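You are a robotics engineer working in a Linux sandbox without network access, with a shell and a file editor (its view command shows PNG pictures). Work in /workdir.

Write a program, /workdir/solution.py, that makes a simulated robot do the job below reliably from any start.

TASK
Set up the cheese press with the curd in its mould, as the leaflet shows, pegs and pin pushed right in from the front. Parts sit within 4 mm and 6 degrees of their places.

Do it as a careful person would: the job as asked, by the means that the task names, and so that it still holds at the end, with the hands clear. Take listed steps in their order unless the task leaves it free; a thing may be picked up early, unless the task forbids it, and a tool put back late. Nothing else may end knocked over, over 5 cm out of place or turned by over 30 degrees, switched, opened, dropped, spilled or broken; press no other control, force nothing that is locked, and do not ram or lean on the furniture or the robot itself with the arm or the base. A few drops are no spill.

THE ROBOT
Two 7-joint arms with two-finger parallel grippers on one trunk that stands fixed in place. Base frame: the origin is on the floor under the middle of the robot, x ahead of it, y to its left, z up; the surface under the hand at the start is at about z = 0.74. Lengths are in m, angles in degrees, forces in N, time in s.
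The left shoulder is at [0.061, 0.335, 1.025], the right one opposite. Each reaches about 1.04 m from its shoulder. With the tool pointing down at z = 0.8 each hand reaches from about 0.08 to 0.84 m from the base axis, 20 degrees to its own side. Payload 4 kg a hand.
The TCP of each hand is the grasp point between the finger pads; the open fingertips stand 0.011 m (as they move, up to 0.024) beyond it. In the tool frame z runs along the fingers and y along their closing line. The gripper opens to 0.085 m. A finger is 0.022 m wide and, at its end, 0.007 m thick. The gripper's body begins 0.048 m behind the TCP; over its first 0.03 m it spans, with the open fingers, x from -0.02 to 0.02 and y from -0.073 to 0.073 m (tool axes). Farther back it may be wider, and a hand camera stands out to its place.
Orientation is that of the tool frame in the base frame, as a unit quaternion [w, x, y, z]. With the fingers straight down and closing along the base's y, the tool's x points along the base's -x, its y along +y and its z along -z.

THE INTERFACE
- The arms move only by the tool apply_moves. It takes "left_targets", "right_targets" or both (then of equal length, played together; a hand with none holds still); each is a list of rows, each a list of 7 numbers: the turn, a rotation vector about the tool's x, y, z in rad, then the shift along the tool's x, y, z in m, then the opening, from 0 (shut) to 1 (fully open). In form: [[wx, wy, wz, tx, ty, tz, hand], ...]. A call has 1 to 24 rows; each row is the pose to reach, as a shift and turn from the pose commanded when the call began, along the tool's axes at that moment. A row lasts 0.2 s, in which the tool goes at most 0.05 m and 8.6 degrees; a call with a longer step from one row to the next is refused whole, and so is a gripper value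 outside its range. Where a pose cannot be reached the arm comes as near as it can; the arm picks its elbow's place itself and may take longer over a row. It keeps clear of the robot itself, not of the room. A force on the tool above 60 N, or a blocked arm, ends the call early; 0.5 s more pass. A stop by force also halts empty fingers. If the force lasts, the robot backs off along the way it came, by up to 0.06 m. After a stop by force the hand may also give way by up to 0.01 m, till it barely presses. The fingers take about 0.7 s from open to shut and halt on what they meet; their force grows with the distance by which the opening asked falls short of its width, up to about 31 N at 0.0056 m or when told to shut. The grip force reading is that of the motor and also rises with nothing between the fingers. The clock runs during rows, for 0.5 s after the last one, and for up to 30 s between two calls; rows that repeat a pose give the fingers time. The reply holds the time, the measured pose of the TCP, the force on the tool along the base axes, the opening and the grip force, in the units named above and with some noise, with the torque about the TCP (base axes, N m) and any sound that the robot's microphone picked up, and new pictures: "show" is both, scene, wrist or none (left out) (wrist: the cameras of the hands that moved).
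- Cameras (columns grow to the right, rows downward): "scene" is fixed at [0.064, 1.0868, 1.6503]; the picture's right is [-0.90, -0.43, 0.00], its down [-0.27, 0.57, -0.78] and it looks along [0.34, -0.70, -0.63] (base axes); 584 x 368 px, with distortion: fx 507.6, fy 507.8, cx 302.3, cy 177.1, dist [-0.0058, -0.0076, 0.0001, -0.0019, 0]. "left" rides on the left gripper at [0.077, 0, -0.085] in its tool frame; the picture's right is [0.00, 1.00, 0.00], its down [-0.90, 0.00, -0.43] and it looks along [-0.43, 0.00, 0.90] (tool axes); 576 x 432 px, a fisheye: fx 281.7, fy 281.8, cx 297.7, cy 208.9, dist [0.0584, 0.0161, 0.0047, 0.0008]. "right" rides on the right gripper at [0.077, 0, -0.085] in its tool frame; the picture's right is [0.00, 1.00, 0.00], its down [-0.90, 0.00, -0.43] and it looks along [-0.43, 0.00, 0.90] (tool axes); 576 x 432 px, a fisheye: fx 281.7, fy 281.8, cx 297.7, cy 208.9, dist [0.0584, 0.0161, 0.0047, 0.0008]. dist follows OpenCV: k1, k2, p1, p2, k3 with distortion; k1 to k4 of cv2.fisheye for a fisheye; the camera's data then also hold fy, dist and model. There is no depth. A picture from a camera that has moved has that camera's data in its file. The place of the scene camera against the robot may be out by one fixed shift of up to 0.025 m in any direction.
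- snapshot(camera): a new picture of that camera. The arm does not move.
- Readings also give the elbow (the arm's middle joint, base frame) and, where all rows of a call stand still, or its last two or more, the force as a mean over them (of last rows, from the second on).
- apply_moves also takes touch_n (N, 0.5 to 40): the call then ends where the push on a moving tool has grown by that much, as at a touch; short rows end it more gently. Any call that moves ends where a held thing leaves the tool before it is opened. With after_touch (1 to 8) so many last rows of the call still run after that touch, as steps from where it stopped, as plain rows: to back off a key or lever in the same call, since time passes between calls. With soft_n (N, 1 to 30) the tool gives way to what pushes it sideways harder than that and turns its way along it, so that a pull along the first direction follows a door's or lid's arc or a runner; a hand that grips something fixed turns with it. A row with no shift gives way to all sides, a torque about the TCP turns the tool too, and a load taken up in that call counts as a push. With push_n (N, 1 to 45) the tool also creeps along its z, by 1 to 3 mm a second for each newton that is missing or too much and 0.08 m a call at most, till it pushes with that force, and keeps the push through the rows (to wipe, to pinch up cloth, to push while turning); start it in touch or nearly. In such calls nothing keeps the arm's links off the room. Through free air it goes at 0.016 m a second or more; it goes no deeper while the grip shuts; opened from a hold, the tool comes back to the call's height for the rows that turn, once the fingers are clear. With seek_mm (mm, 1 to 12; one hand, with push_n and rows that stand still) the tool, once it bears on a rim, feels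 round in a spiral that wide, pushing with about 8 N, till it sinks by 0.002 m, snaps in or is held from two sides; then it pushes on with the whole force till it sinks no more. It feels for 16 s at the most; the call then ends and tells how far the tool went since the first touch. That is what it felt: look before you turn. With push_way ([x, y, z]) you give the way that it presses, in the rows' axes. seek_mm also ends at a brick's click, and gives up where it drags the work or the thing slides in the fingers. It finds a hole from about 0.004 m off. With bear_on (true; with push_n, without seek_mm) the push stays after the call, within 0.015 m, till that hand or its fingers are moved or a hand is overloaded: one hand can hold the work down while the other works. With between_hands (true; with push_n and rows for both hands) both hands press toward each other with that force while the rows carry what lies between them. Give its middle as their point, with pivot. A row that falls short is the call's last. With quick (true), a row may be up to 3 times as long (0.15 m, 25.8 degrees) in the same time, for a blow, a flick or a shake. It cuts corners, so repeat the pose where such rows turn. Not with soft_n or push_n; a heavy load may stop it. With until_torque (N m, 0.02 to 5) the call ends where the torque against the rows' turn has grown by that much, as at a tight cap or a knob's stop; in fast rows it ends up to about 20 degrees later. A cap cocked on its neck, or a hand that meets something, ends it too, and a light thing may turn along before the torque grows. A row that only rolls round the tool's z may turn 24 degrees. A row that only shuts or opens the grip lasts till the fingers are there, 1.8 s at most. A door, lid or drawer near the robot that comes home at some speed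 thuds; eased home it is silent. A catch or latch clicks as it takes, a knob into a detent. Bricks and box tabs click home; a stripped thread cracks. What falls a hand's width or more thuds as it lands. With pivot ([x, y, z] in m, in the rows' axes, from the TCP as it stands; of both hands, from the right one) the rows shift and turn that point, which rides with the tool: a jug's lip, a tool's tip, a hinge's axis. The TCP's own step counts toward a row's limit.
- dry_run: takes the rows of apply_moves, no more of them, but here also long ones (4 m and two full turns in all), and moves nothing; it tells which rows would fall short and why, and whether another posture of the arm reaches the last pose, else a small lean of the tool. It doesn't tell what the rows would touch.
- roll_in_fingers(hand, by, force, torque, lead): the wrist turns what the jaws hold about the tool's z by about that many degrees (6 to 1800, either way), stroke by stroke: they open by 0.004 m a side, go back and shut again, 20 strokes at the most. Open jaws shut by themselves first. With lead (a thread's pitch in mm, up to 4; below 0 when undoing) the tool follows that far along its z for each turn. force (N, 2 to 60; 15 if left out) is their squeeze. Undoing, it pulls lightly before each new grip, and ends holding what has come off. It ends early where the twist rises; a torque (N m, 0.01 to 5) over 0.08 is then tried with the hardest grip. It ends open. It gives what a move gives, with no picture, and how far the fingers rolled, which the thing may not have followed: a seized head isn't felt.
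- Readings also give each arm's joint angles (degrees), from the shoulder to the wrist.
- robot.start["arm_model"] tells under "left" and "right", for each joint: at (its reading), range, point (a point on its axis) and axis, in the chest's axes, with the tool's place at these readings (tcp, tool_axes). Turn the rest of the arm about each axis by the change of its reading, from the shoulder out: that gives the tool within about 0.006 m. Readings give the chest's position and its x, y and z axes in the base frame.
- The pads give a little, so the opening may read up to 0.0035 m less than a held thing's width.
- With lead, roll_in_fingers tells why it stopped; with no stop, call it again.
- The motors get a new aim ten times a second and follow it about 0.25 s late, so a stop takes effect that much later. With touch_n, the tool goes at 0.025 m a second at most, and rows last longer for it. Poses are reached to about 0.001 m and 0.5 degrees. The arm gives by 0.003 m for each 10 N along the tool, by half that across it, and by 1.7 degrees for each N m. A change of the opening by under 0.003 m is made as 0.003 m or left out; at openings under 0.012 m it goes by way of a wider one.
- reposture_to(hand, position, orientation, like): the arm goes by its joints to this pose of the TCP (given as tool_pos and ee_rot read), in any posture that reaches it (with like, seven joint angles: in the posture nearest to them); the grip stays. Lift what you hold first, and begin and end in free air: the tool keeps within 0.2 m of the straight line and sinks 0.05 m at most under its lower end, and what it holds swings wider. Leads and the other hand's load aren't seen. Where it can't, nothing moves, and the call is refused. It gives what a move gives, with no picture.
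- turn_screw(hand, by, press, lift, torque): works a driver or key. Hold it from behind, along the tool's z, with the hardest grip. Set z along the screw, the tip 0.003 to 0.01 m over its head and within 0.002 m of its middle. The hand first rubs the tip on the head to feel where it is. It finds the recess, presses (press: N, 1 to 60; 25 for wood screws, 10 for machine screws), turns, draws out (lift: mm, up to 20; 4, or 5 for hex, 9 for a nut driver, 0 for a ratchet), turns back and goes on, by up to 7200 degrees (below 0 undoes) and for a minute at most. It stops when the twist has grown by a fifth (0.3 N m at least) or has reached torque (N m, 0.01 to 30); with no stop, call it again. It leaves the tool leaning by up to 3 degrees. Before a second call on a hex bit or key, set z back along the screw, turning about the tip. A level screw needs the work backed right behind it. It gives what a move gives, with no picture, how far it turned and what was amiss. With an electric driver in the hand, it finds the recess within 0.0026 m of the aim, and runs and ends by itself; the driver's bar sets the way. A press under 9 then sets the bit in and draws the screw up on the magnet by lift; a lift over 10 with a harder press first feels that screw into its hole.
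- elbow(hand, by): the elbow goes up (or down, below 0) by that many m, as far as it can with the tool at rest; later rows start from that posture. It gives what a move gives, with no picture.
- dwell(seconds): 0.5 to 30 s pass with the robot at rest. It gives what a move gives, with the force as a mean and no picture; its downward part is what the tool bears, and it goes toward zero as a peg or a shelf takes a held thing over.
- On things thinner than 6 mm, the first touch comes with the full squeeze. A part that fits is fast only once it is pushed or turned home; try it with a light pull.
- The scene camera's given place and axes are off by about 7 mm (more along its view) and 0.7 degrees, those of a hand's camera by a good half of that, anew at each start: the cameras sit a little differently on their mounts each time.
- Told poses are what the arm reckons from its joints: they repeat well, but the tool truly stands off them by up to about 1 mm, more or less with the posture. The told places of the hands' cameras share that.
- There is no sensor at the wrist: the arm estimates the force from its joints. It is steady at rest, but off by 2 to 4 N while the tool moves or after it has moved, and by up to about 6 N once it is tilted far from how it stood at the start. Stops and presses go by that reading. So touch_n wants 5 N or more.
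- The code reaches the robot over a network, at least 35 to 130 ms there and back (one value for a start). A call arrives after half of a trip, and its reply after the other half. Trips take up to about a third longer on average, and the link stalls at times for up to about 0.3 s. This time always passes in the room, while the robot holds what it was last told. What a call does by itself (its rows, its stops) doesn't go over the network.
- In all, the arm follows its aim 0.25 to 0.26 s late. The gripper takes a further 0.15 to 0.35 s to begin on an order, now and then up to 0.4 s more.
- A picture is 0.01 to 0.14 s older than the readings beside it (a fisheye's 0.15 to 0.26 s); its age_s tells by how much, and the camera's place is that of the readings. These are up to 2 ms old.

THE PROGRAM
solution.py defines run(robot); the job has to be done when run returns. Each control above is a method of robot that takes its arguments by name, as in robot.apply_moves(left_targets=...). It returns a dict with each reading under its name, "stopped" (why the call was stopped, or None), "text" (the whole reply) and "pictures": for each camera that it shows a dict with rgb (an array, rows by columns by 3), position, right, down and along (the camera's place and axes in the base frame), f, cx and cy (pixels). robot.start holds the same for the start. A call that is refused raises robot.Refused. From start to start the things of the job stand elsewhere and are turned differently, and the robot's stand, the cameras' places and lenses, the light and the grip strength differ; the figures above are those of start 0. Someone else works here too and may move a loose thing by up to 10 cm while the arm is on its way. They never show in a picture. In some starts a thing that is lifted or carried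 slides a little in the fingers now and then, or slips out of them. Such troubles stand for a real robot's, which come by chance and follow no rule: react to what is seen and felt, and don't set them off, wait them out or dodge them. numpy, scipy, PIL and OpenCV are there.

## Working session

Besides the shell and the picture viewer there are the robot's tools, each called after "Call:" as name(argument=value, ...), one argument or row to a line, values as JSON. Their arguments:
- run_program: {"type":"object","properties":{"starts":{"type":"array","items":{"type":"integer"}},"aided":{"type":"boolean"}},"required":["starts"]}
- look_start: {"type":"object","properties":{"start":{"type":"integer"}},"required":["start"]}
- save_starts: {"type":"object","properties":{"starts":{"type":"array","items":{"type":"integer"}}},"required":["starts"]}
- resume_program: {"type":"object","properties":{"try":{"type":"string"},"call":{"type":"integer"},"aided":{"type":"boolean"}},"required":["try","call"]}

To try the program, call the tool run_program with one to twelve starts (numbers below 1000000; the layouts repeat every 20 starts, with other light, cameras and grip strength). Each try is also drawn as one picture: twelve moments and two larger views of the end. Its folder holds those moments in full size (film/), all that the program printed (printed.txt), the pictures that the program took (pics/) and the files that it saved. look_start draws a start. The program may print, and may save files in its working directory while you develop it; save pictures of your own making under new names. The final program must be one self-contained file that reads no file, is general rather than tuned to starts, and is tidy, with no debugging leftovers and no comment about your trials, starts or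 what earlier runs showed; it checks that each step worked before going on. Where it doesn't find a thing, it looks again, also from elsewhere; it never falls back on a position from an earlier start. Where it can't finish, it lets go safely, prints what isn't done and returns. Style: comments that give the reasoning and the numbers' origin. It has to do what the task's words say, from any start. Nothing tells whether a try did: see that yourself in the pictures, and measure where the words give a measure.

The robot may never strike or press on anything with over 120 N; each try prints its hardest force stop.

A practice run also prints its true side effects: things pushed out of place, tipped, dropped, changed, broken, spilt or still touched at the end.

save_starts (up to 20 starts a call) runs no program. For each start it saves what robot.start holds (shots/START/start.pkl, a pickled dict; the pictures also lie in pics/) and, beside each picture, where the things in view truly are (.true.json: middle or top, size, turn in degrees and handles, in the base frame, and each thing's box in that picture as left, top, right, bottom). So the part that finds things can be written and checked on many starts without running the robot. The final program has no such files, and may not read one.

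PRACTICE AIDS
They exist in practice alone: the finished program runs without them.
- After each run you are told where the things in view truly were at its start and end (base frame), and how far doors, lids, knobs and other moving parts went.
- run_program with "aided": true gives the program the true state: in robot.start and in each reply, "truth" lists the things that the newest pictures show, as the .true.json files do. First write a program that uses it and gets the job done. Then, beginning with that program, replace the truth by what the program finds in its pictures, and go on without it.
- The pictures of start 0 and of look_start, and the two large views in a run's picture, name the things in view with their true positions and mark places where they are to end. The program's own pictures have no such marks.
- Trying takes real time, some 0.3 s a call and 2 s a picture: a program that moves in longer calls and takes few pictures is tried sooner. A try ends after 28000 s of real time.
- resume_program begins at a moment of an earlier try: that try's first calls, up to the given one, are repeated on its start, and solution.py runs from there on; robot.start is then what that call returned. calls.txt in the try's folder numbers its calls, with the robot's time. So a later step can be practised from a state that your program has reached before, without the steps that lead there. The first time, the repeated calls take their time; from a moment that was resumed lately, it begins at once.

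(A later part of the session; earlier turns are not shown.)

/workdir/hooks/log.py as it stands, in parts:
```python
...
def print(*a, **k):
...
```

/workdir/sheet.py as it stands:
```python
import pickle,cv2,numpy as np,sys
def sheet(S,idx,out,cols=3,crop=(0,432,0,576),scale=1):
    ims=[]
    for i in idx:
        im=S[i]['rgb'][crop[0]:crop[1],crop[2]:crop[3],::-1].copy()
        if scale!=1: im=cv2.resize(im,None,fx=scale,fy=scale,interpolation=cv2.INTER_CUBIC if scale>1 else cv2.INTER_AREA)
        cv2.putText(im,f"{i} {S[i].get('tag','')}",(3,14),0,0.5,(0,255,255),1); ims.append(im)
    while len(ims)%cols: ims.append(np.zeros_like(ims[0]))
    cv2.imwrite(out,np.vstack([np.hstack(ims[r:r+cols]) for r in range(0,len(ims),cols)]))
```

Call:
run_program(
  starts=[202,203,206,208,209,210,211,213,215,216,217,219],
)

```text
start 202: the program ran to its end; ended at 1514 s after 908 calls; force stops 0; side effects: none; picture: runs/066_start202/film.png
truly, at the start (base frame, m): cheese press frame middle [0.551, -0.073, 0.858], turned -91.0 degrees; whey cup middle [0.363, 0.037, 0.755], turned 2.0 degrees; drip pan middle [0.441, 0.3, 0.748], turned -92.0 degrees; cheese mould middle [0.702, 0.383, 0.765], turned -135.0 degrees; mould liner middle [0.768, 0.043, 0.769], turned 14.0 degrees; curd round middle [0.623, 0.221, 0.757], turned -108.0 degrees; mould follower middle [0.649, -0.302, 0.757], turned 62.0 degrees; guide bar middle [0.443, -0.422, 0.748], turned -99.0 degrees; locking peg middle [0.558, -0.327, 0.747], turned -126.0 degrees; locking peg middle [0.647, -0.385, 0.747], turned -123.0 degrees; plunger middle [0.561, -0.435, 0.781], turned -71.0 degrees; press lever middle [0.361, -0.177, 0.772], turned -86.0 degrees; pivot pin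 middle [0.531, -0.491, 0.747], turned -112.0 degrees; large press weight middle [0.633, -0.571, 0.748], turned -149.0 degrees; small press weight middle [0.36, -0.413, 0.747], turned 44.0 degrees; curd saucer middle [0.52, 0.155, 0.744], turned -90.0 degrees
truly, at the end (base frame, m): cheese press frame middle [0.552, -0.073, 0.858], turned -91.0 degrees; whey cup middle [0.493, -0.018, 0.775], turned 1.0 degrees; drip pan middle [0.571, -0.018, 0.802], turned -91.0 degrees; cheese mould middle [0.586, -0.018, 0.823], turned -180.0 degrees; mould liner middle [0.587, -0.018, 0.831], turned 102.0 degrees; mould follower middle [0.587, -0.016, 0.857], turned 91.0 degrees; guide bar middle [0.585, -0.018, 0.908], turned -91.0 degrees; locking peg middle [0.576, 0.057, 0.92], turned -91.0 degrees; locking peg middle [0.576, -0.093, 0.92], turned -90.0 degrees; plunger middle [0.585, -0.017, 0.91], turned -167.0 degrees; press lever middle [0.583, -0.083, 0.981], turned -91.0 degrees; pivot pin middle [0.58, 0.057, 0.963], turned -91.0 degrees; large press weight middle [0.582, -0.214, 0.977], turned -120.0 degrees; small press weight middle [0.581, -0.214, 0.992], turned 45.0 degrees
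Trying again: the left hand can't hold the press down.
Trying again: the small weight has shifted in the fingers.
Trying again: the small weight doesn't go in.
Trying again: the small weight doesn't go in.
Trying again: the small weight doesn't go in.
The press is set up.

start 203: the program ran to its end; ended at 1127 s after 643 calls; force stops 0; side effects: none; picture: runs/066_start203/film.png
truly, at the start (base frame, m): 
truly, at the end (base frame, m): cheese press frame middle [0.595, 0.096, 0.858], turned -92.0 degrees; whey cup middle [0.538, 0.153, 0.775], turned 128.0 degrees; drip pan middle [0.616, 0.15, 0.802], turned -92.0 degrees; cheese mould middle [0.631, 0.15, 0.823], turned -168.0 degrees; mould liner middle [0.63, 0.151, 0.831], turned -115.0 degrees; mould follower middle [0.629, 0.151, 0.857], turned 155.0 degrees; guide bar middle [0.631, 0.15, 0.908], turned -92.0 degrees; locking peg middle [0.619, 0.075, 0.92], turned -93.0 degrees; locking peg middle [0.624, 0.225, 0.92], turned -92.0 degrees; plunger middle [0.63, 0.151, 0.91], turned 153.0 degrees; press lever middle [0.627, 0.084, 0.981], turned -93.0 degrees; pivot pin middle [0.628, 0.224, 0.963], turned 87.0 degrees; large press weight middle [0.621, -0.046, 0.977], turned -6.0 degrees; small press weight middle [0.621, -0.046, 0.992], turned -48.0 degrees; curd saucer middle [0.52, 0.355, 0.744], turned -90.0 degrees
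Trying again: the drip pan has slipped out of the fingers.
Trying again: the plunger has slipped out of the fingers.
Trying again: the right arm was stopped on its way: stopped in row 4 (right hand): the held thing left the tool; the commanded pose is now the measured one.
Trying again: the plunger has slipped out of the fingers.
Trying again: the left arm was stopped on its way: stopped in row 9 (left hand): the held thing left the tool; the commanded pose is now the measured one.
Trying again: the pivot pin has slipped out of the fingers.
The press is set up.

start 206: the program ran to its end; ended at 1109 s after 632 calls; force stops 0; side effects: none; picture: runs/066_start206/film.png
truly, at the start (base frame, m): cheese press frame middle [0.481, 0.103, 0.858], turned -91.0 degrees; whey cup middle [0.353, 0.329, 0.755], turned 164.0 degrees; drip pan middle [0.448, 0.548, 0.748], turned -15.0 degrees; cheese mould middle [0.61, 0.48, 0.765], turned 98.0 degrees; mould liner middle [0.737, 0.274, 0.769], turned 119.0 degrees; curd round middle [0.725, 0.165, 0.757], turned 80.0 degrees; mould follower middle [0.622, -0.363, 0.757], turned 2.0 degrees; guide bar middle [0.35, -0.288, 0.748], turned 47.0 degrees; locking peg middle [0.579, -0.102, 0.747], turned -53.0 degrees; locking peg middle [0.454, -0.165, 0.747], turned -96.0 degrees; plunger middle [0.511, -0.24, 0.781], turned -82.0 degrees; press lever middle [0.342, 0.11, 0.772], turned -87.0 degrees; pivot pin middle [0.608, -0.259, 0.747], turned -86.0 degrees; large press weight middle [0.479, -0.366, 0.748], turned 155.0 degrees; small press weight middle [0.663, -0.077, 0.747], turned 32.0 degrees; curd saucer middle [0.47, 0.355, 0.744], turned -90.0 degrees
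truly, at the end (base frame, m): cheese press frame middle [0.481, 0.103, 0.858], turned -91.0 degrees; whey cup middle [0.423, 0.159, 0.775], turned 133.0 degrees; drip pan middle [0.5, 0.158, 0.802], turned -91.0 degrees; cheese mould middle [0.516, 0.158, 0.823], turned -8.0 degrees; mould liner middle [0.517, 0.157, 0.831], turned 133.0 degrees; mould follower middle [0.516, 0.16, 0.857], turned 18.0 degrees; guide bar middle [0.515, 0.157, 0.908], turned -91.0 degrees; locking peg middle [0.504, 0.082, 0.92], turned -91.0 degrees; locking peg middle [0.507, 0.232, 0.92], turned -91.0 degrees; plunger middle [0.515, 0.157, 0.91], turned -11.0 degrees; press lever middle [0.512, 0.091, 0.981], turned -91.0 degrees; pivot pin middle [0.51, 0.232, 0.963], turned -91.0 degrees; large press weight middle [0.509, -0.04, 0.977], turned -117.0 degrees; small press weight middle [0.509, -0.04, 0.992], turned 47.0 degrees; curd saucer middle [0.47, 0.355, 0.744], turned -90.0 degrees
Trying again: the lever doesn't go in.
The press is set up.

start 208: the program ran to its end; ended at 1129 s after 640 calls; force stops 0; side effects: none; picture: runs/066_start208/film.png
truly, at the start (base frame, m): cheese press frame middle [0.43, 0.006, 0.858], turned -94.0 degrees; whey cup middle [0.298, 0.324, 0.755], turned -49.0 degrees; drip pan middle [0.313, 0.456, 0.748], turned 164.0 degrees; cheese mould middle [0.501, 0.439, 0.765], turned -174.0 degrees; mould liner middle [0.518, 0.319, 0.769], turned -99.0 degrees; curd round middle [0.653, 0.082, 0.757], turned -132.0 degrees; mould follower middle [0.553, -0.246, 0.757], turned -97.0 degrees; guide bar middle [0.392, -0.483, 0.748], turned -107.0 degrees; locking peg middle [0.453, -0.203, 0.747], turned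 -111.0 degrees; locking peg middle [0.355, -0.291, 0.747], turned -104.0 degrees; plunger middle [0.446, -0.335, 0.781], turned -91.0 degrees; press lever middle [0.277, -0.082, 0.772], turned -95.0 degrees; pivot pin middle [0.506, -0.368, 0.747], turned -107.0 degrees; large press weight middle [0.589, -0.339, 0.748], turned 169.0 degrees; small press weight middle [0.358, -0.227, 0.747], turned -100.0 degrees; curd saucer middle [0.42, 0.255, 0.744], turned -90.0 degrees
truly, at the end (base frame, m): cheese press frame middle [0.43, 0.006, 0.858], turned -94.0 degrees; whey cup middle [0.375, 0.066, 0.775], turned -128.0 degrees; drip pan middle [0.452, 0.06, 0.802], turned -94.0 degrees; cheese mould middle [0.467, 0.059, 0.823], turned 76.0 degrees; mould liner middle [0.467, 0.059, 0.831], turned -106.0 degrees; mould follower middle [0.467, 0.06, 0.857], turned -72.0 degrees; guide bar middle [0.467, 0.059, 0.908], turned -94.0 degrees; locking peg middle [0.463, 0.134, 0.92], turned -94.0 degrees; locking peg middle [0.452, -0.016, 0.92], turned -94.0 degrees; plunger middle [0.468, 0.059, 0.91], turned 3.0 degrees; press lever middle [0.462, -0.007, 0.981], turned -94.0 degrees; pivot pin middle [0.467, 0.134, 0.963], turned -94.0 degrees; large press weight middle [0.453, -0.137, 0.977], turned -105.0 degrees; small press weight middle [0.453, -0.139, 0.992], turned -138.0 degrees
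Trying again: the small weight doesn't go in.
Not fitted: lever.

start 209: the program ran to its end; ended at 1029 s after 567 calls; force stops 0; side effects: none; picture: runs/066_start209/film.png
truly, at the start (base frame, m): 
truly, at the end (base frame, m): cheese press frame middle [0.509, 0.07, 0.858], turned 1.0 degrees; whey cup middle [0.455, 0.009, 0.775], turned 55.0 degrees; drip pan middle [0.454, 0.086, 0.802], turned 1.0 degrees; cheese mould middle [0.454, 0.1, 0.823], turned 39.0 degrees; mould liner middle [0.453, 0.1, 0.831], turned 170.0 degrees; mould follower middle [0.453, 0.101, 0.857], turned 177.0 degrees; guide bar middle [0.454, 0.102, 0.908], turned -179.0 degrees; locking peg middle [0.379, 0.092, 0.92], turned 1.0 degrees; locking peg middle [0.528, 0.094, 0.92], turned 1.0 degrees; plunger middle [0.453, 0.103, 0.91], turned 108.0 degrees; press lever middle [0.519, 0.102, 0.981], turned 0.0 degrees; pivot pin middle [0.378, 0.096, 0.962], turned 0.0 degrees; large press weight middle [0.649, 0.103, 0.977], turned -177.0 degrees; small press weight middle [0.649, 0.103, 0.992], turned 70.0 degrees; curd saucer middle [0.47, 0.305, 0.744], turned -90.0 degrees
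Trying again: the left arm was stopped on its way: stopped in row 7 (left hand): the held thing left the tool; the commanded pose is now the measured one.
Trying again: the drip pan has slipped out of the fingers.
The press is set up.

start 210: the program ran to its end; ended at 1145 s after 622 calls; force stops 0; side effects: none; picture: runs/066_start210/film.png
truly, at the start (base frame, m): cheese press frame middle [0.602, 0.17, 0.858], turned 172.0 degrees; whey cup middle [0.315, 0.303, 0.755], turned -98.0 degrees; drip pan middle [0.434, 0.515, 0.748], turned 70.0 degrees; cheese mould middle [0.579, 0.536, 0.765], turned 1.0 degrees; mould liner middle [0.628, 0.406, 0.769], turned -92.0 degrees; curd round middle [0.454, 0.362, 0.761], turned -102.0 degrees; mould follower middle [0.37, -0.392, 0.757], turned -141.0 degrees; guide bar middle [0.359, -0.177, 0.748], turned -56.0 degrees; locking peg middle [0.57, -0.137, 0.747], turned -92.0 degrees; locking peg middle [0.526, -0.196, 0.747], turned -72.0 degrees; plunger middle [0.596, -0.231, 0.781], turned -89.0 degrees; press lever middle [0.331, 0.091, 0.772], turned -96.0 degrees; pivot pin middle [0.492, -0.278, 0.747], turned -82.0 degrees; large press weight middle [0.491, -0.058, 0.748], turned -147.0 degrees; small press weight middle [0.556, -0.403, 0.747], turned 150.0 degrees; leaflet middle [0.755, -0.248, 0.873], turned -81.0 degrees
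truly, at the end (base frame, m): cheese press frame middle [0.602, 0.171, 0.858], turned 172.0 degrees; whey cup middle [0.665, 0.222, 0.775], turned -59.0 degrees; drip pan middle [0.654, 0.145, 0.802], turned 172.0 degrees; cheese mould middle [0.653, 0.131, 0.823], turned -142.0 degrees; mould liner middle [0.654, 0.13, 0.831], turned -100.0 degrees; mould follower middle [0.653, 0.131, 0.857], turned -127.0 degrees; guide bar middle [0.652, 0.13, 0.908], turned -8.0 degrees; locking peg middle [0.579, 0.15, 0.92], turned 172.0 degrees; locking peg middle [0.727, 0.129, 0.92], turned 172.0 degrees; plunger middle [0.653, 0.13, 0.91], turned -73.0 degrees; press lever middle [0.587, 0.139, 0.981], turned 172.0 degrees; pivot pin middle [0.727, 0.125, 0.963], turned 171.0 degrees; large press weight middle [0.457, 0.158, 0.977], turned -120.0 degrees; small press weight middle [0.456, 0.158, 0.992], turned 127.0 degrees; curd saucer middle [0.454, 0.362, 0.744], turned -102.0 degrees
Trying again: the follower has slipped out of the fingers.
Trying again: the left arm was stopped on its way: stopped in row 5 (left hand): the held thing left the tool; the commanded pose is now the measured one.
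Trying again: the pivot pin has slipped out of the fingers.
The press is set up.

start 211: the program ran to its end; ended at 968 s after 564 calls; force stops 0; side effects: none; picture: runs/066_start211/film.png
truly, at the start (base frame, m): 
truly, at the end (base frame, m): cheese press frame middle [0.511, 0.114, 0.858], turned -94.0 degrees; whey cup middle [0.455, 0.172, 0.775], turned -80.0 degrees; drip pan middle [0.532, 0.168, 0.802], turned -94.0 degrees; cheese mould middle [0.547, 0.167, 0.823], turned 68.0 degrees; mould liner middle [0.547, 0.166, 0.831], turned 120.0 degrees; mould follower middle [0.547, 0.167, 0.857], turned 13.0 degrees; guide bar middle [0.547, 0.167, 0.908], turned 86.0 degrees; locking peg middle [0.543, 0.242, 0.92], turned -94.0 degrees; locking peg middle [0.533, 0.092, 0.92], turned -94.0 degrees; plunger middle [0.546, 0.168, 0.91], turned -102.0 degrees; press lever middle [0.543, 0.102, 0.981], turned -94.0 degrees; pivot pin middle [0.546, 0.242, 0.963], turned -94.0 degrees; large press weight middle [0.534, -0.027, 0.977], turned -161.0 degrees; small press weight middle [0.535, -0.029, 0.992], turned 166.0 degrees; curd saucer middle [0.528, 0.351, 0.744], turned -83.0 degrees
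The press is set up.

start 213: the program ran to its end; ended at 1069 s after 621 calls; force stops 0; side effects: none; picture: runs/066_start213/film.png
truly, at the start (base frame, m): cheese press frame middle [0.518, -0.05, 0.858], turned 175.0 degrees; whey cup middle [0.262, 0.204, 0.755], turned -172.0 degrees; drip pan middle [0.327, 0.352, 0.748], turned 57.0 degrees; cheese mould middle [0.631, 0.315, 0.765], turned -90.0 degrees; mould liner middle [0.526, 0.188, 0.769], turned -151.0 degrees; curd round middle [0.368, 0.155, 0.761], turned -60.0 degrees; mould follower middle [0.434, -0.553, 0.757], turned -29.0 degrees; guide bar middle [0.355, -0.412, 0.748], turned -92.0 degrees; locking peg middle [0.517, -0.328, 0.747], turned -63.0 degrees; locking peg middle [0.426, -0.312, 0.747], turned -64.0 degrees; plunger middle [0.528, -0.443, 0.781], turned -62.0 degrees; press lever middle [0.26, -0.184, 0.772], turned -97.0 degrees; pivot pin middle [0.447, -0.447, 0.747], turned -68.0 degrees; large press weight middle [0.393, -0.239, 0.748], turned 151.0 degrees; small press weight middle [0.513, -0.609, 0.747], turned -74.0 degrees; curd saucer middle [0.368, 0.155, 0.744], turned -60.0 degrees
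truly, at the end (base frame, m): cheese press frame middle [0.518, -0.051, 0.858], turned 174.0 degrees; whey cup middle [0.58, 0.003, 0.775], turned -99.0 degrees; drip pan middle [0.572, -0.074, 0.802], turned 174.0 degrees; cheese mould middle [0.572, -0.089, 0.823], turned 130.0 degrees; mould liner middle [0.573, -0.088, 0.831], turned -122.0 degrees; mould follower middle [0.572, -0.089, 0.857], turned -34.0 degrees; guide bar middle [0.569, -0.089, 0.908], turned 174.0 degrees; locking peg middle [0.645, -0.088, 0.92], turned 174.0 degrees; locking peg middle [0.496, -0.073, 0.92], turned 174.0 degrees; plunger middle [0.57, -0.09, 0.91], turned -32.0 degrees; press lever middle [0.505, -0.083, 0.981], turned 174.0 degrees; pivot pin middle [0.645, -0.091, 0.962], turned 175.0 degrees; large press weight middle [0.375, -0.071, 0.977], turned 148.0 degrees; small press weight middle [0.374, -0.07, 0.992], turned -80.0 degrees
Trying again: the right hand can't bring the left peg to its place.
The press is set up.

start 215: the program ran to its end; ended at 911 s after 532 calls; force stops 0; side effects: none; picture: runs/066_start215/film.png
truly, at the start (base frame, m): cheese press frame middle [0.439, 0.007, 0.858], turned -89.0 degrees; whey cup middle [0.316, 0.254, 0.755], turned -35.0 degrees; drip pan middle [0.306, 0.496, 0.748], turned -155.0 degrees; cheese mould middle [0.542, 0.373, 0.765], turned -1.0 degrees; mould liner middle [0.74, 0.103, 0.769], turned -45.0 degrees; curd round middle [0.445, 0.501, 0.757], turned 157.0 degrees; mould follower middle [0.526, -0.215, 0.757], turned 37.0 degrees; guide bar middle [0.296, -0.39, 0.748], turned 113.0 degrees; locking peg middle [0.423, -0.203, 0.747], turned -83.0 degrees; locking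 peg middle [0.42, -0.249, 0.747], turned -95.0 degrees; plunger middle [0.545, -0.352, 0.781], turned -66.0 degrees; press lever middle [0.264, 0.021, 0.772], turned -96.0 degrees; pivot pin middle [0.431, -0.348, 0.747], turned -106.0 degrees; large press weight middle [0.338, -0.222, 0.748], turned 105.0 degrees; small press weight middle [0.607, -0.233, 0.747], turned 25.0 degrees; curd saucer middle [0.42, 0.255, 0.744], turned -90.0 degrees
truly, at the end (base frame, m): cheese press frame middle [0.439, 0.007, 0.858], turned -89.0 degrees; whey cup middle [0.379, 0.061, 0.775], turned -34.0 degrees; drip pan middle [0.457, 0.062, 0.802], turned -89.0 degrees; cheese mould middle [0.471, 0.063, 0.823], turned -105.0 degrees; mould liner middle [0.471, 0.063, 0.831], turned 1.0 degrees; mould follower middle [0.472, 0.064, 0.857], turned 67.0 degrees; guide bar middle [0.471, 0.062, 0.908], turned 91.0 degrees; locking peg middle [0.463, -0.013, 0.92], turned -89.0 degrees; locking peg middle [0.461, 0.137, 0.92], turned -89.0 degrees; plunger middle [0.472, 0.062, 0.91], turned 49.0 degrees; press lever middle [0.472, -0.003, 0.981], turned -89.0 degrees; pivot pin middle [0.465, 0.137, 0.962], turned -89.0 degrees; large press weight middle [0.474, -0.134, 0.977], turned -164.0 degrees; small press weight middle [0.474, -0.134, 0.992], turned 26.0 degrees
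The press is set up.

start 216: the program ran to its end; ended at 1090 s after 586 calls; force stops 0; side effects: none; picture: runs/066_start216/film.png
truly, at the start (base frame, m): cheese press frame middle [0.605, 0.058, 0.858], turned 11.0 degrees; whey cup middle [0.35, 0.121, 0.755], turned 44.0 degrees; drip pan middle [0.382, 0.401, 0.748], turned -16.0 degrees; cheese mould middle [0.602, 0.47, 0.765], turned -63.0 degrees; mould liner middle [0.632, 0.323, 0.769], turned -7.0 degrees; curd round middle [0.551, 0.37, 0.757], turned 1.0 degrees; mould follower middle [0.46, -0.16, 0.757], turned 100.0 degrees; guide bar middle [0.506, -0.47, 0.748], turned -62.0 degrees; locking peg middle [0.568, -0.138, 0.747], turned -69.0 degrees; locking peg middle [0.473, -0.3, 0.747], turned -108.0 degrees; plunger middle [0.61, -0.291, 0.781], turned -81.0 degrees; press lever middle [0.353, -0.099, 0.772], turned -77.0 degrees; pivot pin middle [0.395, -0.367, 0.747], turned -83.0 degrees; large press weight middle [0.385, -0.302, 0.748], turned 145.0 degrees; small press weight middle [0.639, -0.454, 0.747], turned -55.0 degrees; curd saucer middle [0.47, 0.255, 0.744], turned -90.0 degrees
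truly, at the end (base frame, m): cheese press frame middle [0.605, 0.058, 0.858], turned 11.0 degrees; whey cup middle [0.563, -0.011, 0.775], turned -19.0 degrees; drip pan middle [0.548, 0.064, 0.802], turned 12.0 degrees; cheese mould middle [0.545, 0.078, 0.823], turned -92.0 degrees; mould liner middle [0.545, 0.079, 0.831], turned -9.0 degrees; mould follower middle [0.544, 0.078, 0.857], turned 96.0 degrees; guide bar middle [0.545, 0.08, 0.908], turned -169.0 degrees; locking peg middle [0.62, 0.086, 0.92], turned 11.0 degrees; locking peg middle [0.473, 0.056, 0.92], turned 12.0 degrees; plunger middle [0.545, 0.08, 0.91], turned -175.0 degrees; press lever middle [0.61, 0.092, 0.981], turned 11.0 degrees; pivot pin middle [0.473, 0.059, 0.962], turned 15.0 degrees; large press weight middle [0.737, 0.117, 0.977], turned -98.0 degrees; small press weight middle [0.738, 0.117, 0.992], turned -58.0 degrees
Trying again: the pivot pin has slipped out of the fingers.
The press is set up.

start 217: the program ran to its end; ended at 1028 s after 572 calls; force stops 0; side effects: none; picture: runs/066_start217/film.png
truly, at the start (base frame, m): 
truly, at the end (base frame, m): cheese press frame middle [0.445, 0.009, 0.858], turned -82.0 degrees; whey cup middle [0.379, 0.055, 0.775], turned 66.0 degrees; drip pan middle [0.456, 0.066, 0.802], turned -82.0 degrees; cheese mould middle [0.469, 0.068, 0.823], turned -4.0 degrees; mould liner middle [0.47, 0.068, 0.831], turned 146.0 degrees; mould follower middle [0.472, 0.07, 0.857], turned 59.0 degrees; guide bar middle [0.47, 0.068, 0.908], turned 98.0 degrees; locking peg middle [0.451, 0.141, 0.92], turned -82.0 degrees; locking peg middle [0.472, -0.008, 0.92], turned -82.0 degrees; plunger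 middle [0.471, 0.068, 0.91], turned -112.0 degrees; press lever middle [0.479, 0.002, 0.981], turned -82.0 degrees; pivot pin middle [0.455, 0.141, 0.963], turned -82.0 degrees; large press weight middle [0.497, -0.126, 0.977], turned 148.0 degrees; small press weight middle [0.498, -0.128, 0.992], turned -6.0 degrees
The press is set up.

start 219: the program ran to its end; ended at 1003 s after 553 calls; force stops 0; side effects: none; picture: runs/066_start219/film.png
truly, at the start (base frame, m): 
truly, at the end (base frame, m): cheese press frame middle [0.509, 0.097, 0.858], turned -90.0 degrees; whey cup middle [0.449, 0.152, 0.775], turned 17.0 degrees; drip pan middle [0.527, 0.152, 0.802], turned -90.0 degrees; cheese mould middle [0.543, 0.152, 0.823], turned 44.0 degrees; mould liner middle [0.544, 0.152, 0.831], turned -56.0 degrees; mould follower middle [0.543, 0.152, 0.857], turned -29.0 degrees; guide bar middle [0.542, 0.153, 0.908], turned -90.0 degrees; locking peg middle [0.532, 0.227, 0.92], turned -90.0 degrees; locking peg middle [0.533, 0.077, 0.92], turned -90.0 degrees; plunger middle [0.542, 0.153, 0.91], turned 143.0 degrees; press lever middle [0.541, 0.087, 0.981], turned -90.0 degrees; pivot pin middle [0.536, 0.227, 0.962], turned -90.0 degrees; large press weight middle [0.542, -0.043, 0.977], turned 2.0 degrees; small press weight middle [0.542, -0.044, 0.992], turned 175.0 degrees; curd saucer middle [0.47, 0.355, 0.744], turned -90.0 degrees
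Trying again: the left hand can't get at the pivot pin.
The press is set up.
```

```bash
cd /workdir; cmp solution.py tmp/final_c.py && cmp solution.py runs/066_start219/solution.py && echo same
cat > tmp/t55.py <<'E'
import numpy as np
names='frame cup pan mould liner follower bar peg peg plunger lever pin large small'.split()
R={
202:(-91,[552,-73,493,-18,571,-18,586,-18,587,-18,587,-16,585,-18,576,57,576,-93,585,-17,583,-83,580,57,582,-214,581,-214]),
203:(-92,[595,96,538,153,616,150,631,150,630,151,629,151,631,150,619,75,624,225,630,151,627,84,628,224,621,-46,621,-46]),
206:(-91,[481,103,423,159,500,158,516,158,517,157,516,160,515,157,504,82,507,232,515,157,512,91,510,232,509,-40,509,-40]),
208:(-94,[430,6,375,66,452,60,467,59,467,59,467,60,467,59,463,134,452,-16,468,59,462,-7,467,134,453,-137,453,-139]),
209:(1,[509,70,455,9,454,86,454,100,453,100,453,101,454,102,379,92,528,94,453,103,519,102,378,96,649,103,649,103]),
210:(172,[602,171,665,222,654,145,653,131,654,130,653,131,652,130,579,150,727,129,653,130,587,139,727,125,457,158,456,158]),
211:(-94,[511,114,455,172,532,168,547,167,547,166,547,167,547,167,543,242,533,92,546,168,543,102,546,242,534,-27,535,-29]),
213:(174,[518,-51,580,3,572,-74,572,-89,573,-88,572,-89,569,-89,645,-88,496,-73,570,-90,505,-83,645,-91,375,-71,374,-70]),
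215:(-89,[439,7,379,61,457,62,471,63,471,63,472,64,471,62,463,-13,461,137,472,62,472,-3,465,137,474,-134,474,-134]),
216:(11,[605,58,563,-11,548,64,545,78,545,79,544,78,545,80,620,86,473,56,545,80,610,92,473,59,737,117,738,117]),
217:(-82,[445,9,379,55,456,66,469,68,470,68,472,70,470,68,451,141,472,-8,471,68,479,2,455,141,497,-126,498,-128]),
219:(-90,[509,97,449,152,527,152,543,152,544,152,543,152,542,153,532,227,533,77,542,153,541,87,536,227,542,-43,542,-44])}
X,Y=-55.05,32.65
nom=np.array([(0,0),(X,-59.1),(X,Y-14.3),(X,Y),(X,Y),(X,Y),(X,Y),(X-75,Y-9.15),(X+75,Y-9.15),(X,Y),(X-75+139.6+.3,Y),(X-75,Y-4.85),(X-75+270.5,Y),(X-75+270.5,Y)])
print('start',*[f'{n:>8}' for n in names[1:]])
for s,(a,p) in R.items():
    p=np.array(p,float).reshape(-1,2); best=None
    for da in np.linspace(-.5,.5,21):   # the told angle is rounded to a degree: refine it by bar and pegs
        c,n=np.cos(np.radians(a+da)),np.sin(np.radians(a+da)); q=(p-p[0])@np.array([[c,-n],[n,c]])
        if q[7,0]>q[8,0]: q[[7,8]]=q[[8,7]]
        e=q-nom; k=(e[[6,7,8,11]]**2).sum()
        if best is None or k<best[0]: best=k,e
    print(s,'  ',*[f'{np.hypot(*v):8.1f}' for v in best[1][1:]])
E
python3 tmp/t55.py
```

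```text
same
start      cup      pan    mould    liner follower      bar      peg      peg  plunger    lever      pin    large    small
202         0.7      0.2      0.9      1.9      2.9      0.3      0.7      0.7      1.2      1.6      1.0      1.4      2.4
203         0.6      0.4      1.1      1.4      1.7      1.1      0.1      1.4      1.4      0.8      0.8      0.7      0.7
206         0.2      0.4      1.5      2.5      2.9      0.7      0.7      0.7      0.7      2.2      1.1      3.1      3.1
208         0.8      0.5      0.6      0.6      1.5      0.6      0.2      0.4      1.5      0.8      0.3      0.8      2.6
209         1.2      1.7      2.0      2.0      1.1      0.5      0.4      0.7      1.2      1.0      0.6      1.5      1.5
210         0.4      0.2      1.2      2.3      1.2      0.8      0.3      0.6      1.4      1.2      0.3      1.6      2.5
211         0.7      0.7      0.1      0.9      0.1      0.1      0.6      0.7      1.5      0.1      0.8      1.5      0.8
213         1.5      1.3      2.5      3.6      2.5      0.5      0.7      0.6      1.1      0.5      0.7      1.5      1.1
215         0.5      0.4      0.6      0.6      1.9      0.4      0.3      0.4      1.1      0.6      0.5      1.2      1.2
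216         0.5      1.3      1.3      0.4      1.4      0.9      0.5      1.0      0.9      1.7      1.2      0.9      1.8
217         0.6      0.2      1.0      0.1      2.9      0.1      0.1      1.1      1.0      1.6      0.6      0.8      2.9
219         0.7      0.2      1.6      2.6      1.6      1.0      0.2      0.4      1.0      0.8      0.3      0.4      0.7
```

View /workdir/runs/066_start203/film.png

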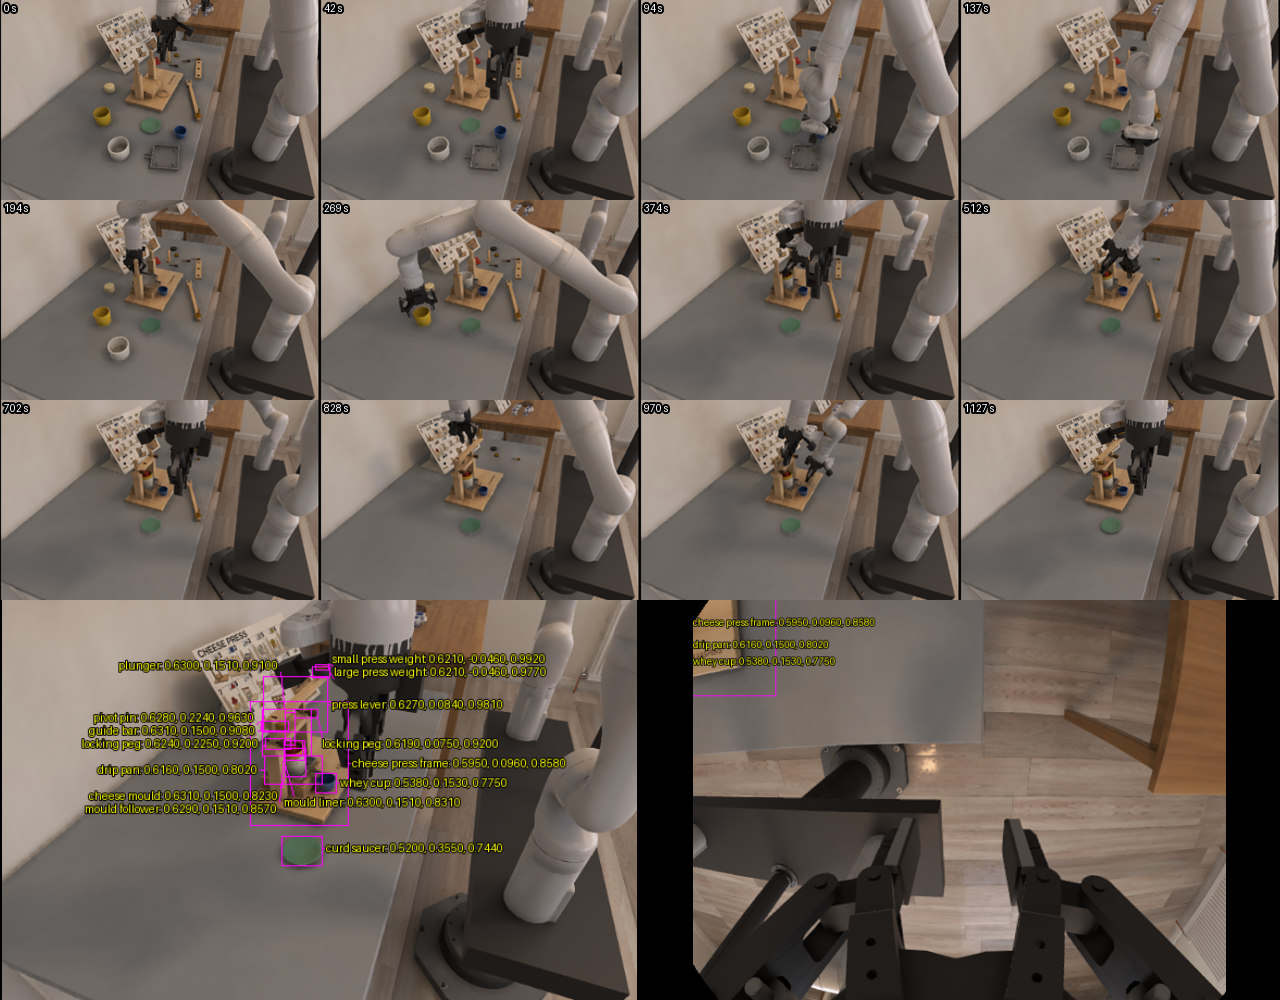

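View /workdir/runs/066_start208/film.png

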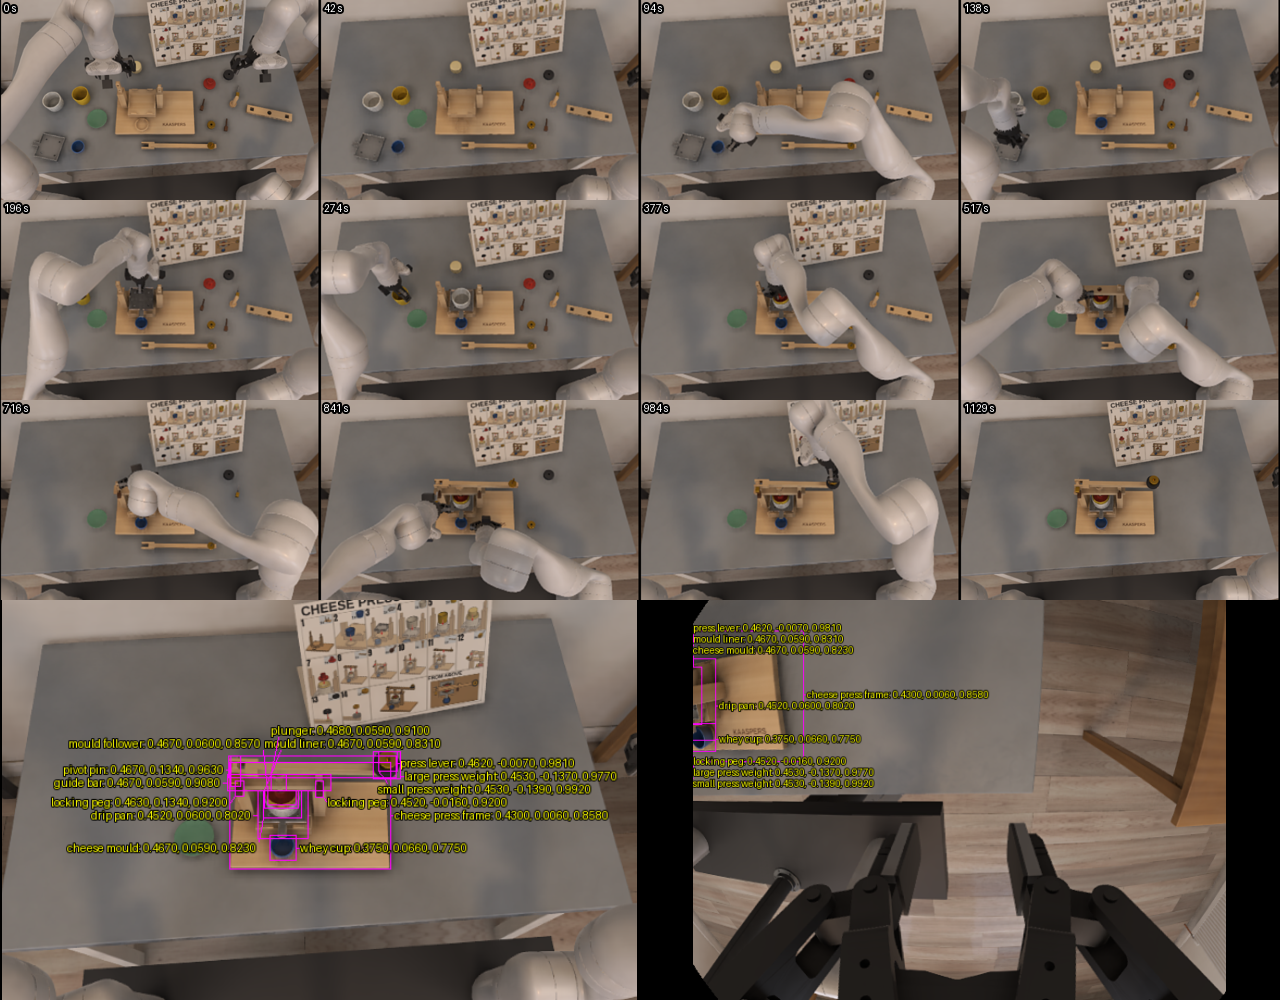

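```bash
cd /workdir; export OMP_NUM_THREADS=1 OPENBLAS_NUM_THREADS=1 PYTHONPATH=$PYTHONPATH:/workdir:/workdir/tmp; cat tmp/sheet.py; for r in 203 208 202; do echo $r: $(ls runs/066_start$r/pics | grep png | tail -52 | sed 's/.png//; s/_left/l/; s/_right/r/'); done; sed -n '1,3p;575,640p' runs/066_start208/calls.txt | cut -c1-110
```

```text
import sys,cv2,numpy as np,json,glob
run=glob.glob('/workdir/runs/'+sys.argv[1]+'*')[0]; ims=[]
for n in sys.argv[2:]:
    p=glob.glob(f'{run}/pics/{n}_*.png')[0]; im=cv2.imread(p); d=json.load(open(p[:-3]+'json'))
    cv2.putText(im,n+' '+' '.join(f'{x*1e3:.0f}' for x in d['position']),(4,16),0,0.55,(255,255,0),1); ims.append(im)
while len(ims)%3: ims.append(0*ims[0])
cv2.imwrite('/workdir/tmp/a.png',np.vstack([np.hstack(ims[i:i+3]) for i in range(0,len(ims),3)]))
203: 467r 470r 474r 478r 480r 484r 487r 495l 498l 502l 506l 508l 511l 514l 521l 524l 528l 531l 537r 540r 544r 547r 554l 557l 561l 566l 577l 586l 592l 602l 612l 621l 628l 632l 636l 642r 645r 649r 652r 654r 656r 660r 663r 667r 675r 679r 682r 686r 689r 691r 694r 697r
208: 490l 494l 498l 510l 522l 532l 544l 552l 555l 558l 564r 567r 571r 575r 577r 581r 584r 588r 591r 595r 598r 600r 603r 607r 611r 614r 618r 621r 626r 629r 631r 633r 636r 639r 643r 646r 649r 652r 655r 658r 661r 663r 666r 669r 672r 676r 679r 683r 686r 688r 691r 694r
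202: 813r 816r 819r 822r 825r 827r 829r 832r 834r 837r 840r 843r 847r 850r 854r 857r 860r 862r 865r 868r 872r 875r 879r 882r 887r 889r 891r 894r 897r 900r 903r 907r 910r 913r 916r 919r 921r 924r 927r 930r 933r 936r 940r 943r 945r 947r 949r 952r 954r 957r 962r 969r
1 1.3 s apply_moves
2 7.7 s reposture_to
3 8.7 s apply_moves
575 1021.1 s apply_moves
576 1022.2 s apply_moves
577 1023.4 s apply_moves
578 1024.5 s apply_moves
579 1025.7 s apply_moves
580 1026.7 s apply_moves
581 1030.3 s apply_moves
582 1031.5 s apply_moves
583 1033.5 s apply_moves
584 1034.2 s apply_moves
585 1035.4 s apply_moves
586 1036.5 s apply_moves
587 1040.4 s apply_moves
588 1041.6 s apply_moves
589 1043.5 s apply_moves
590 1044.3 s apply_moves
591 1045.5 s apply_moves
592 1046.5 s apply_moves
593 1050.3 s apply_moves
594 1051.5 s apply_moves
595 1053.3 s apply_moves
596 1054.1 s apply_moves
597 1055.3 s apply_moves
598 1056.4 s apply_moves
599 1060.1 s apply_moves
600 1061.2 s apply_moves
601 1063.2 s apply_moves
602 1064.0 s apply_moves
603 1065.2 s apply_moves
604 1066.3 s apply_moves
605 1070.1 s apply_moves
606 1071.3 s apply_moves
607 1073.7 s apply_moves
608 1074.9 s apply_moves
609 1075.3 s dry_run
610 1079.3 s apply_moves
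611 1080.5 s apply_moves
612 1081.3 s apply_moves
613 1084.6 s apply_moves
614 1085.8 s apply_moves
615 1087.3 s apply_moves
616 1089.2 s apply_moves
617 1090.4 s apply_moves
618 1092.2 s apply_moves
619 1094.1 s apply_moves
620 1095.3 s apply_moves
621 1096.1 s apply_moves
622 1099.1 s apply_moves
623 1100.3 s apply_moves
624 1101.1 s apply_moves
625 1103.2 s apply_moves
626 1105.4 s apply_moves
627 1106.6 s apply_moves
628 1106.9 s dry_run
629 1110.9 s apply_moves
630 1112.1 s apply_moves
631 1113.2 s apply_moves
632 1114.4 s apply_moves
633 1115.5 s apply_moves
634 1119.3 s apply_moves
635 1120.5 s apply_moves
636 1122.1 s apply_moves
637 1124.3 s apply_moves
638 1125.5 s apply_moves
639 1125.9 s dry_run
640 1129.4 s apply_moves
```

```bash
cd /workdir; export OMP_NUM_THREADS=1 OPENBLAS_NUM_THREADS=1 PYTHONPATH=$PYTHONPATH:/workdir:/workdir/tmp; python3 tmp/sheet.py 066_start203 621 632 636; cp tmp/a.png tmp/b.png;  python3 tmp/sheet.py 066_start208 595 598 600 603 643 646 649 686 691; python3 -c "
import cv2,numpy as np
cv2.imwrite('/workdir/tmp/a.png',np.vstack([cv2.imread('/workdir/tmp/b.png'),cv2.imread('/workdir/tmp/a.png')]))"
```

```text
(no output)
```

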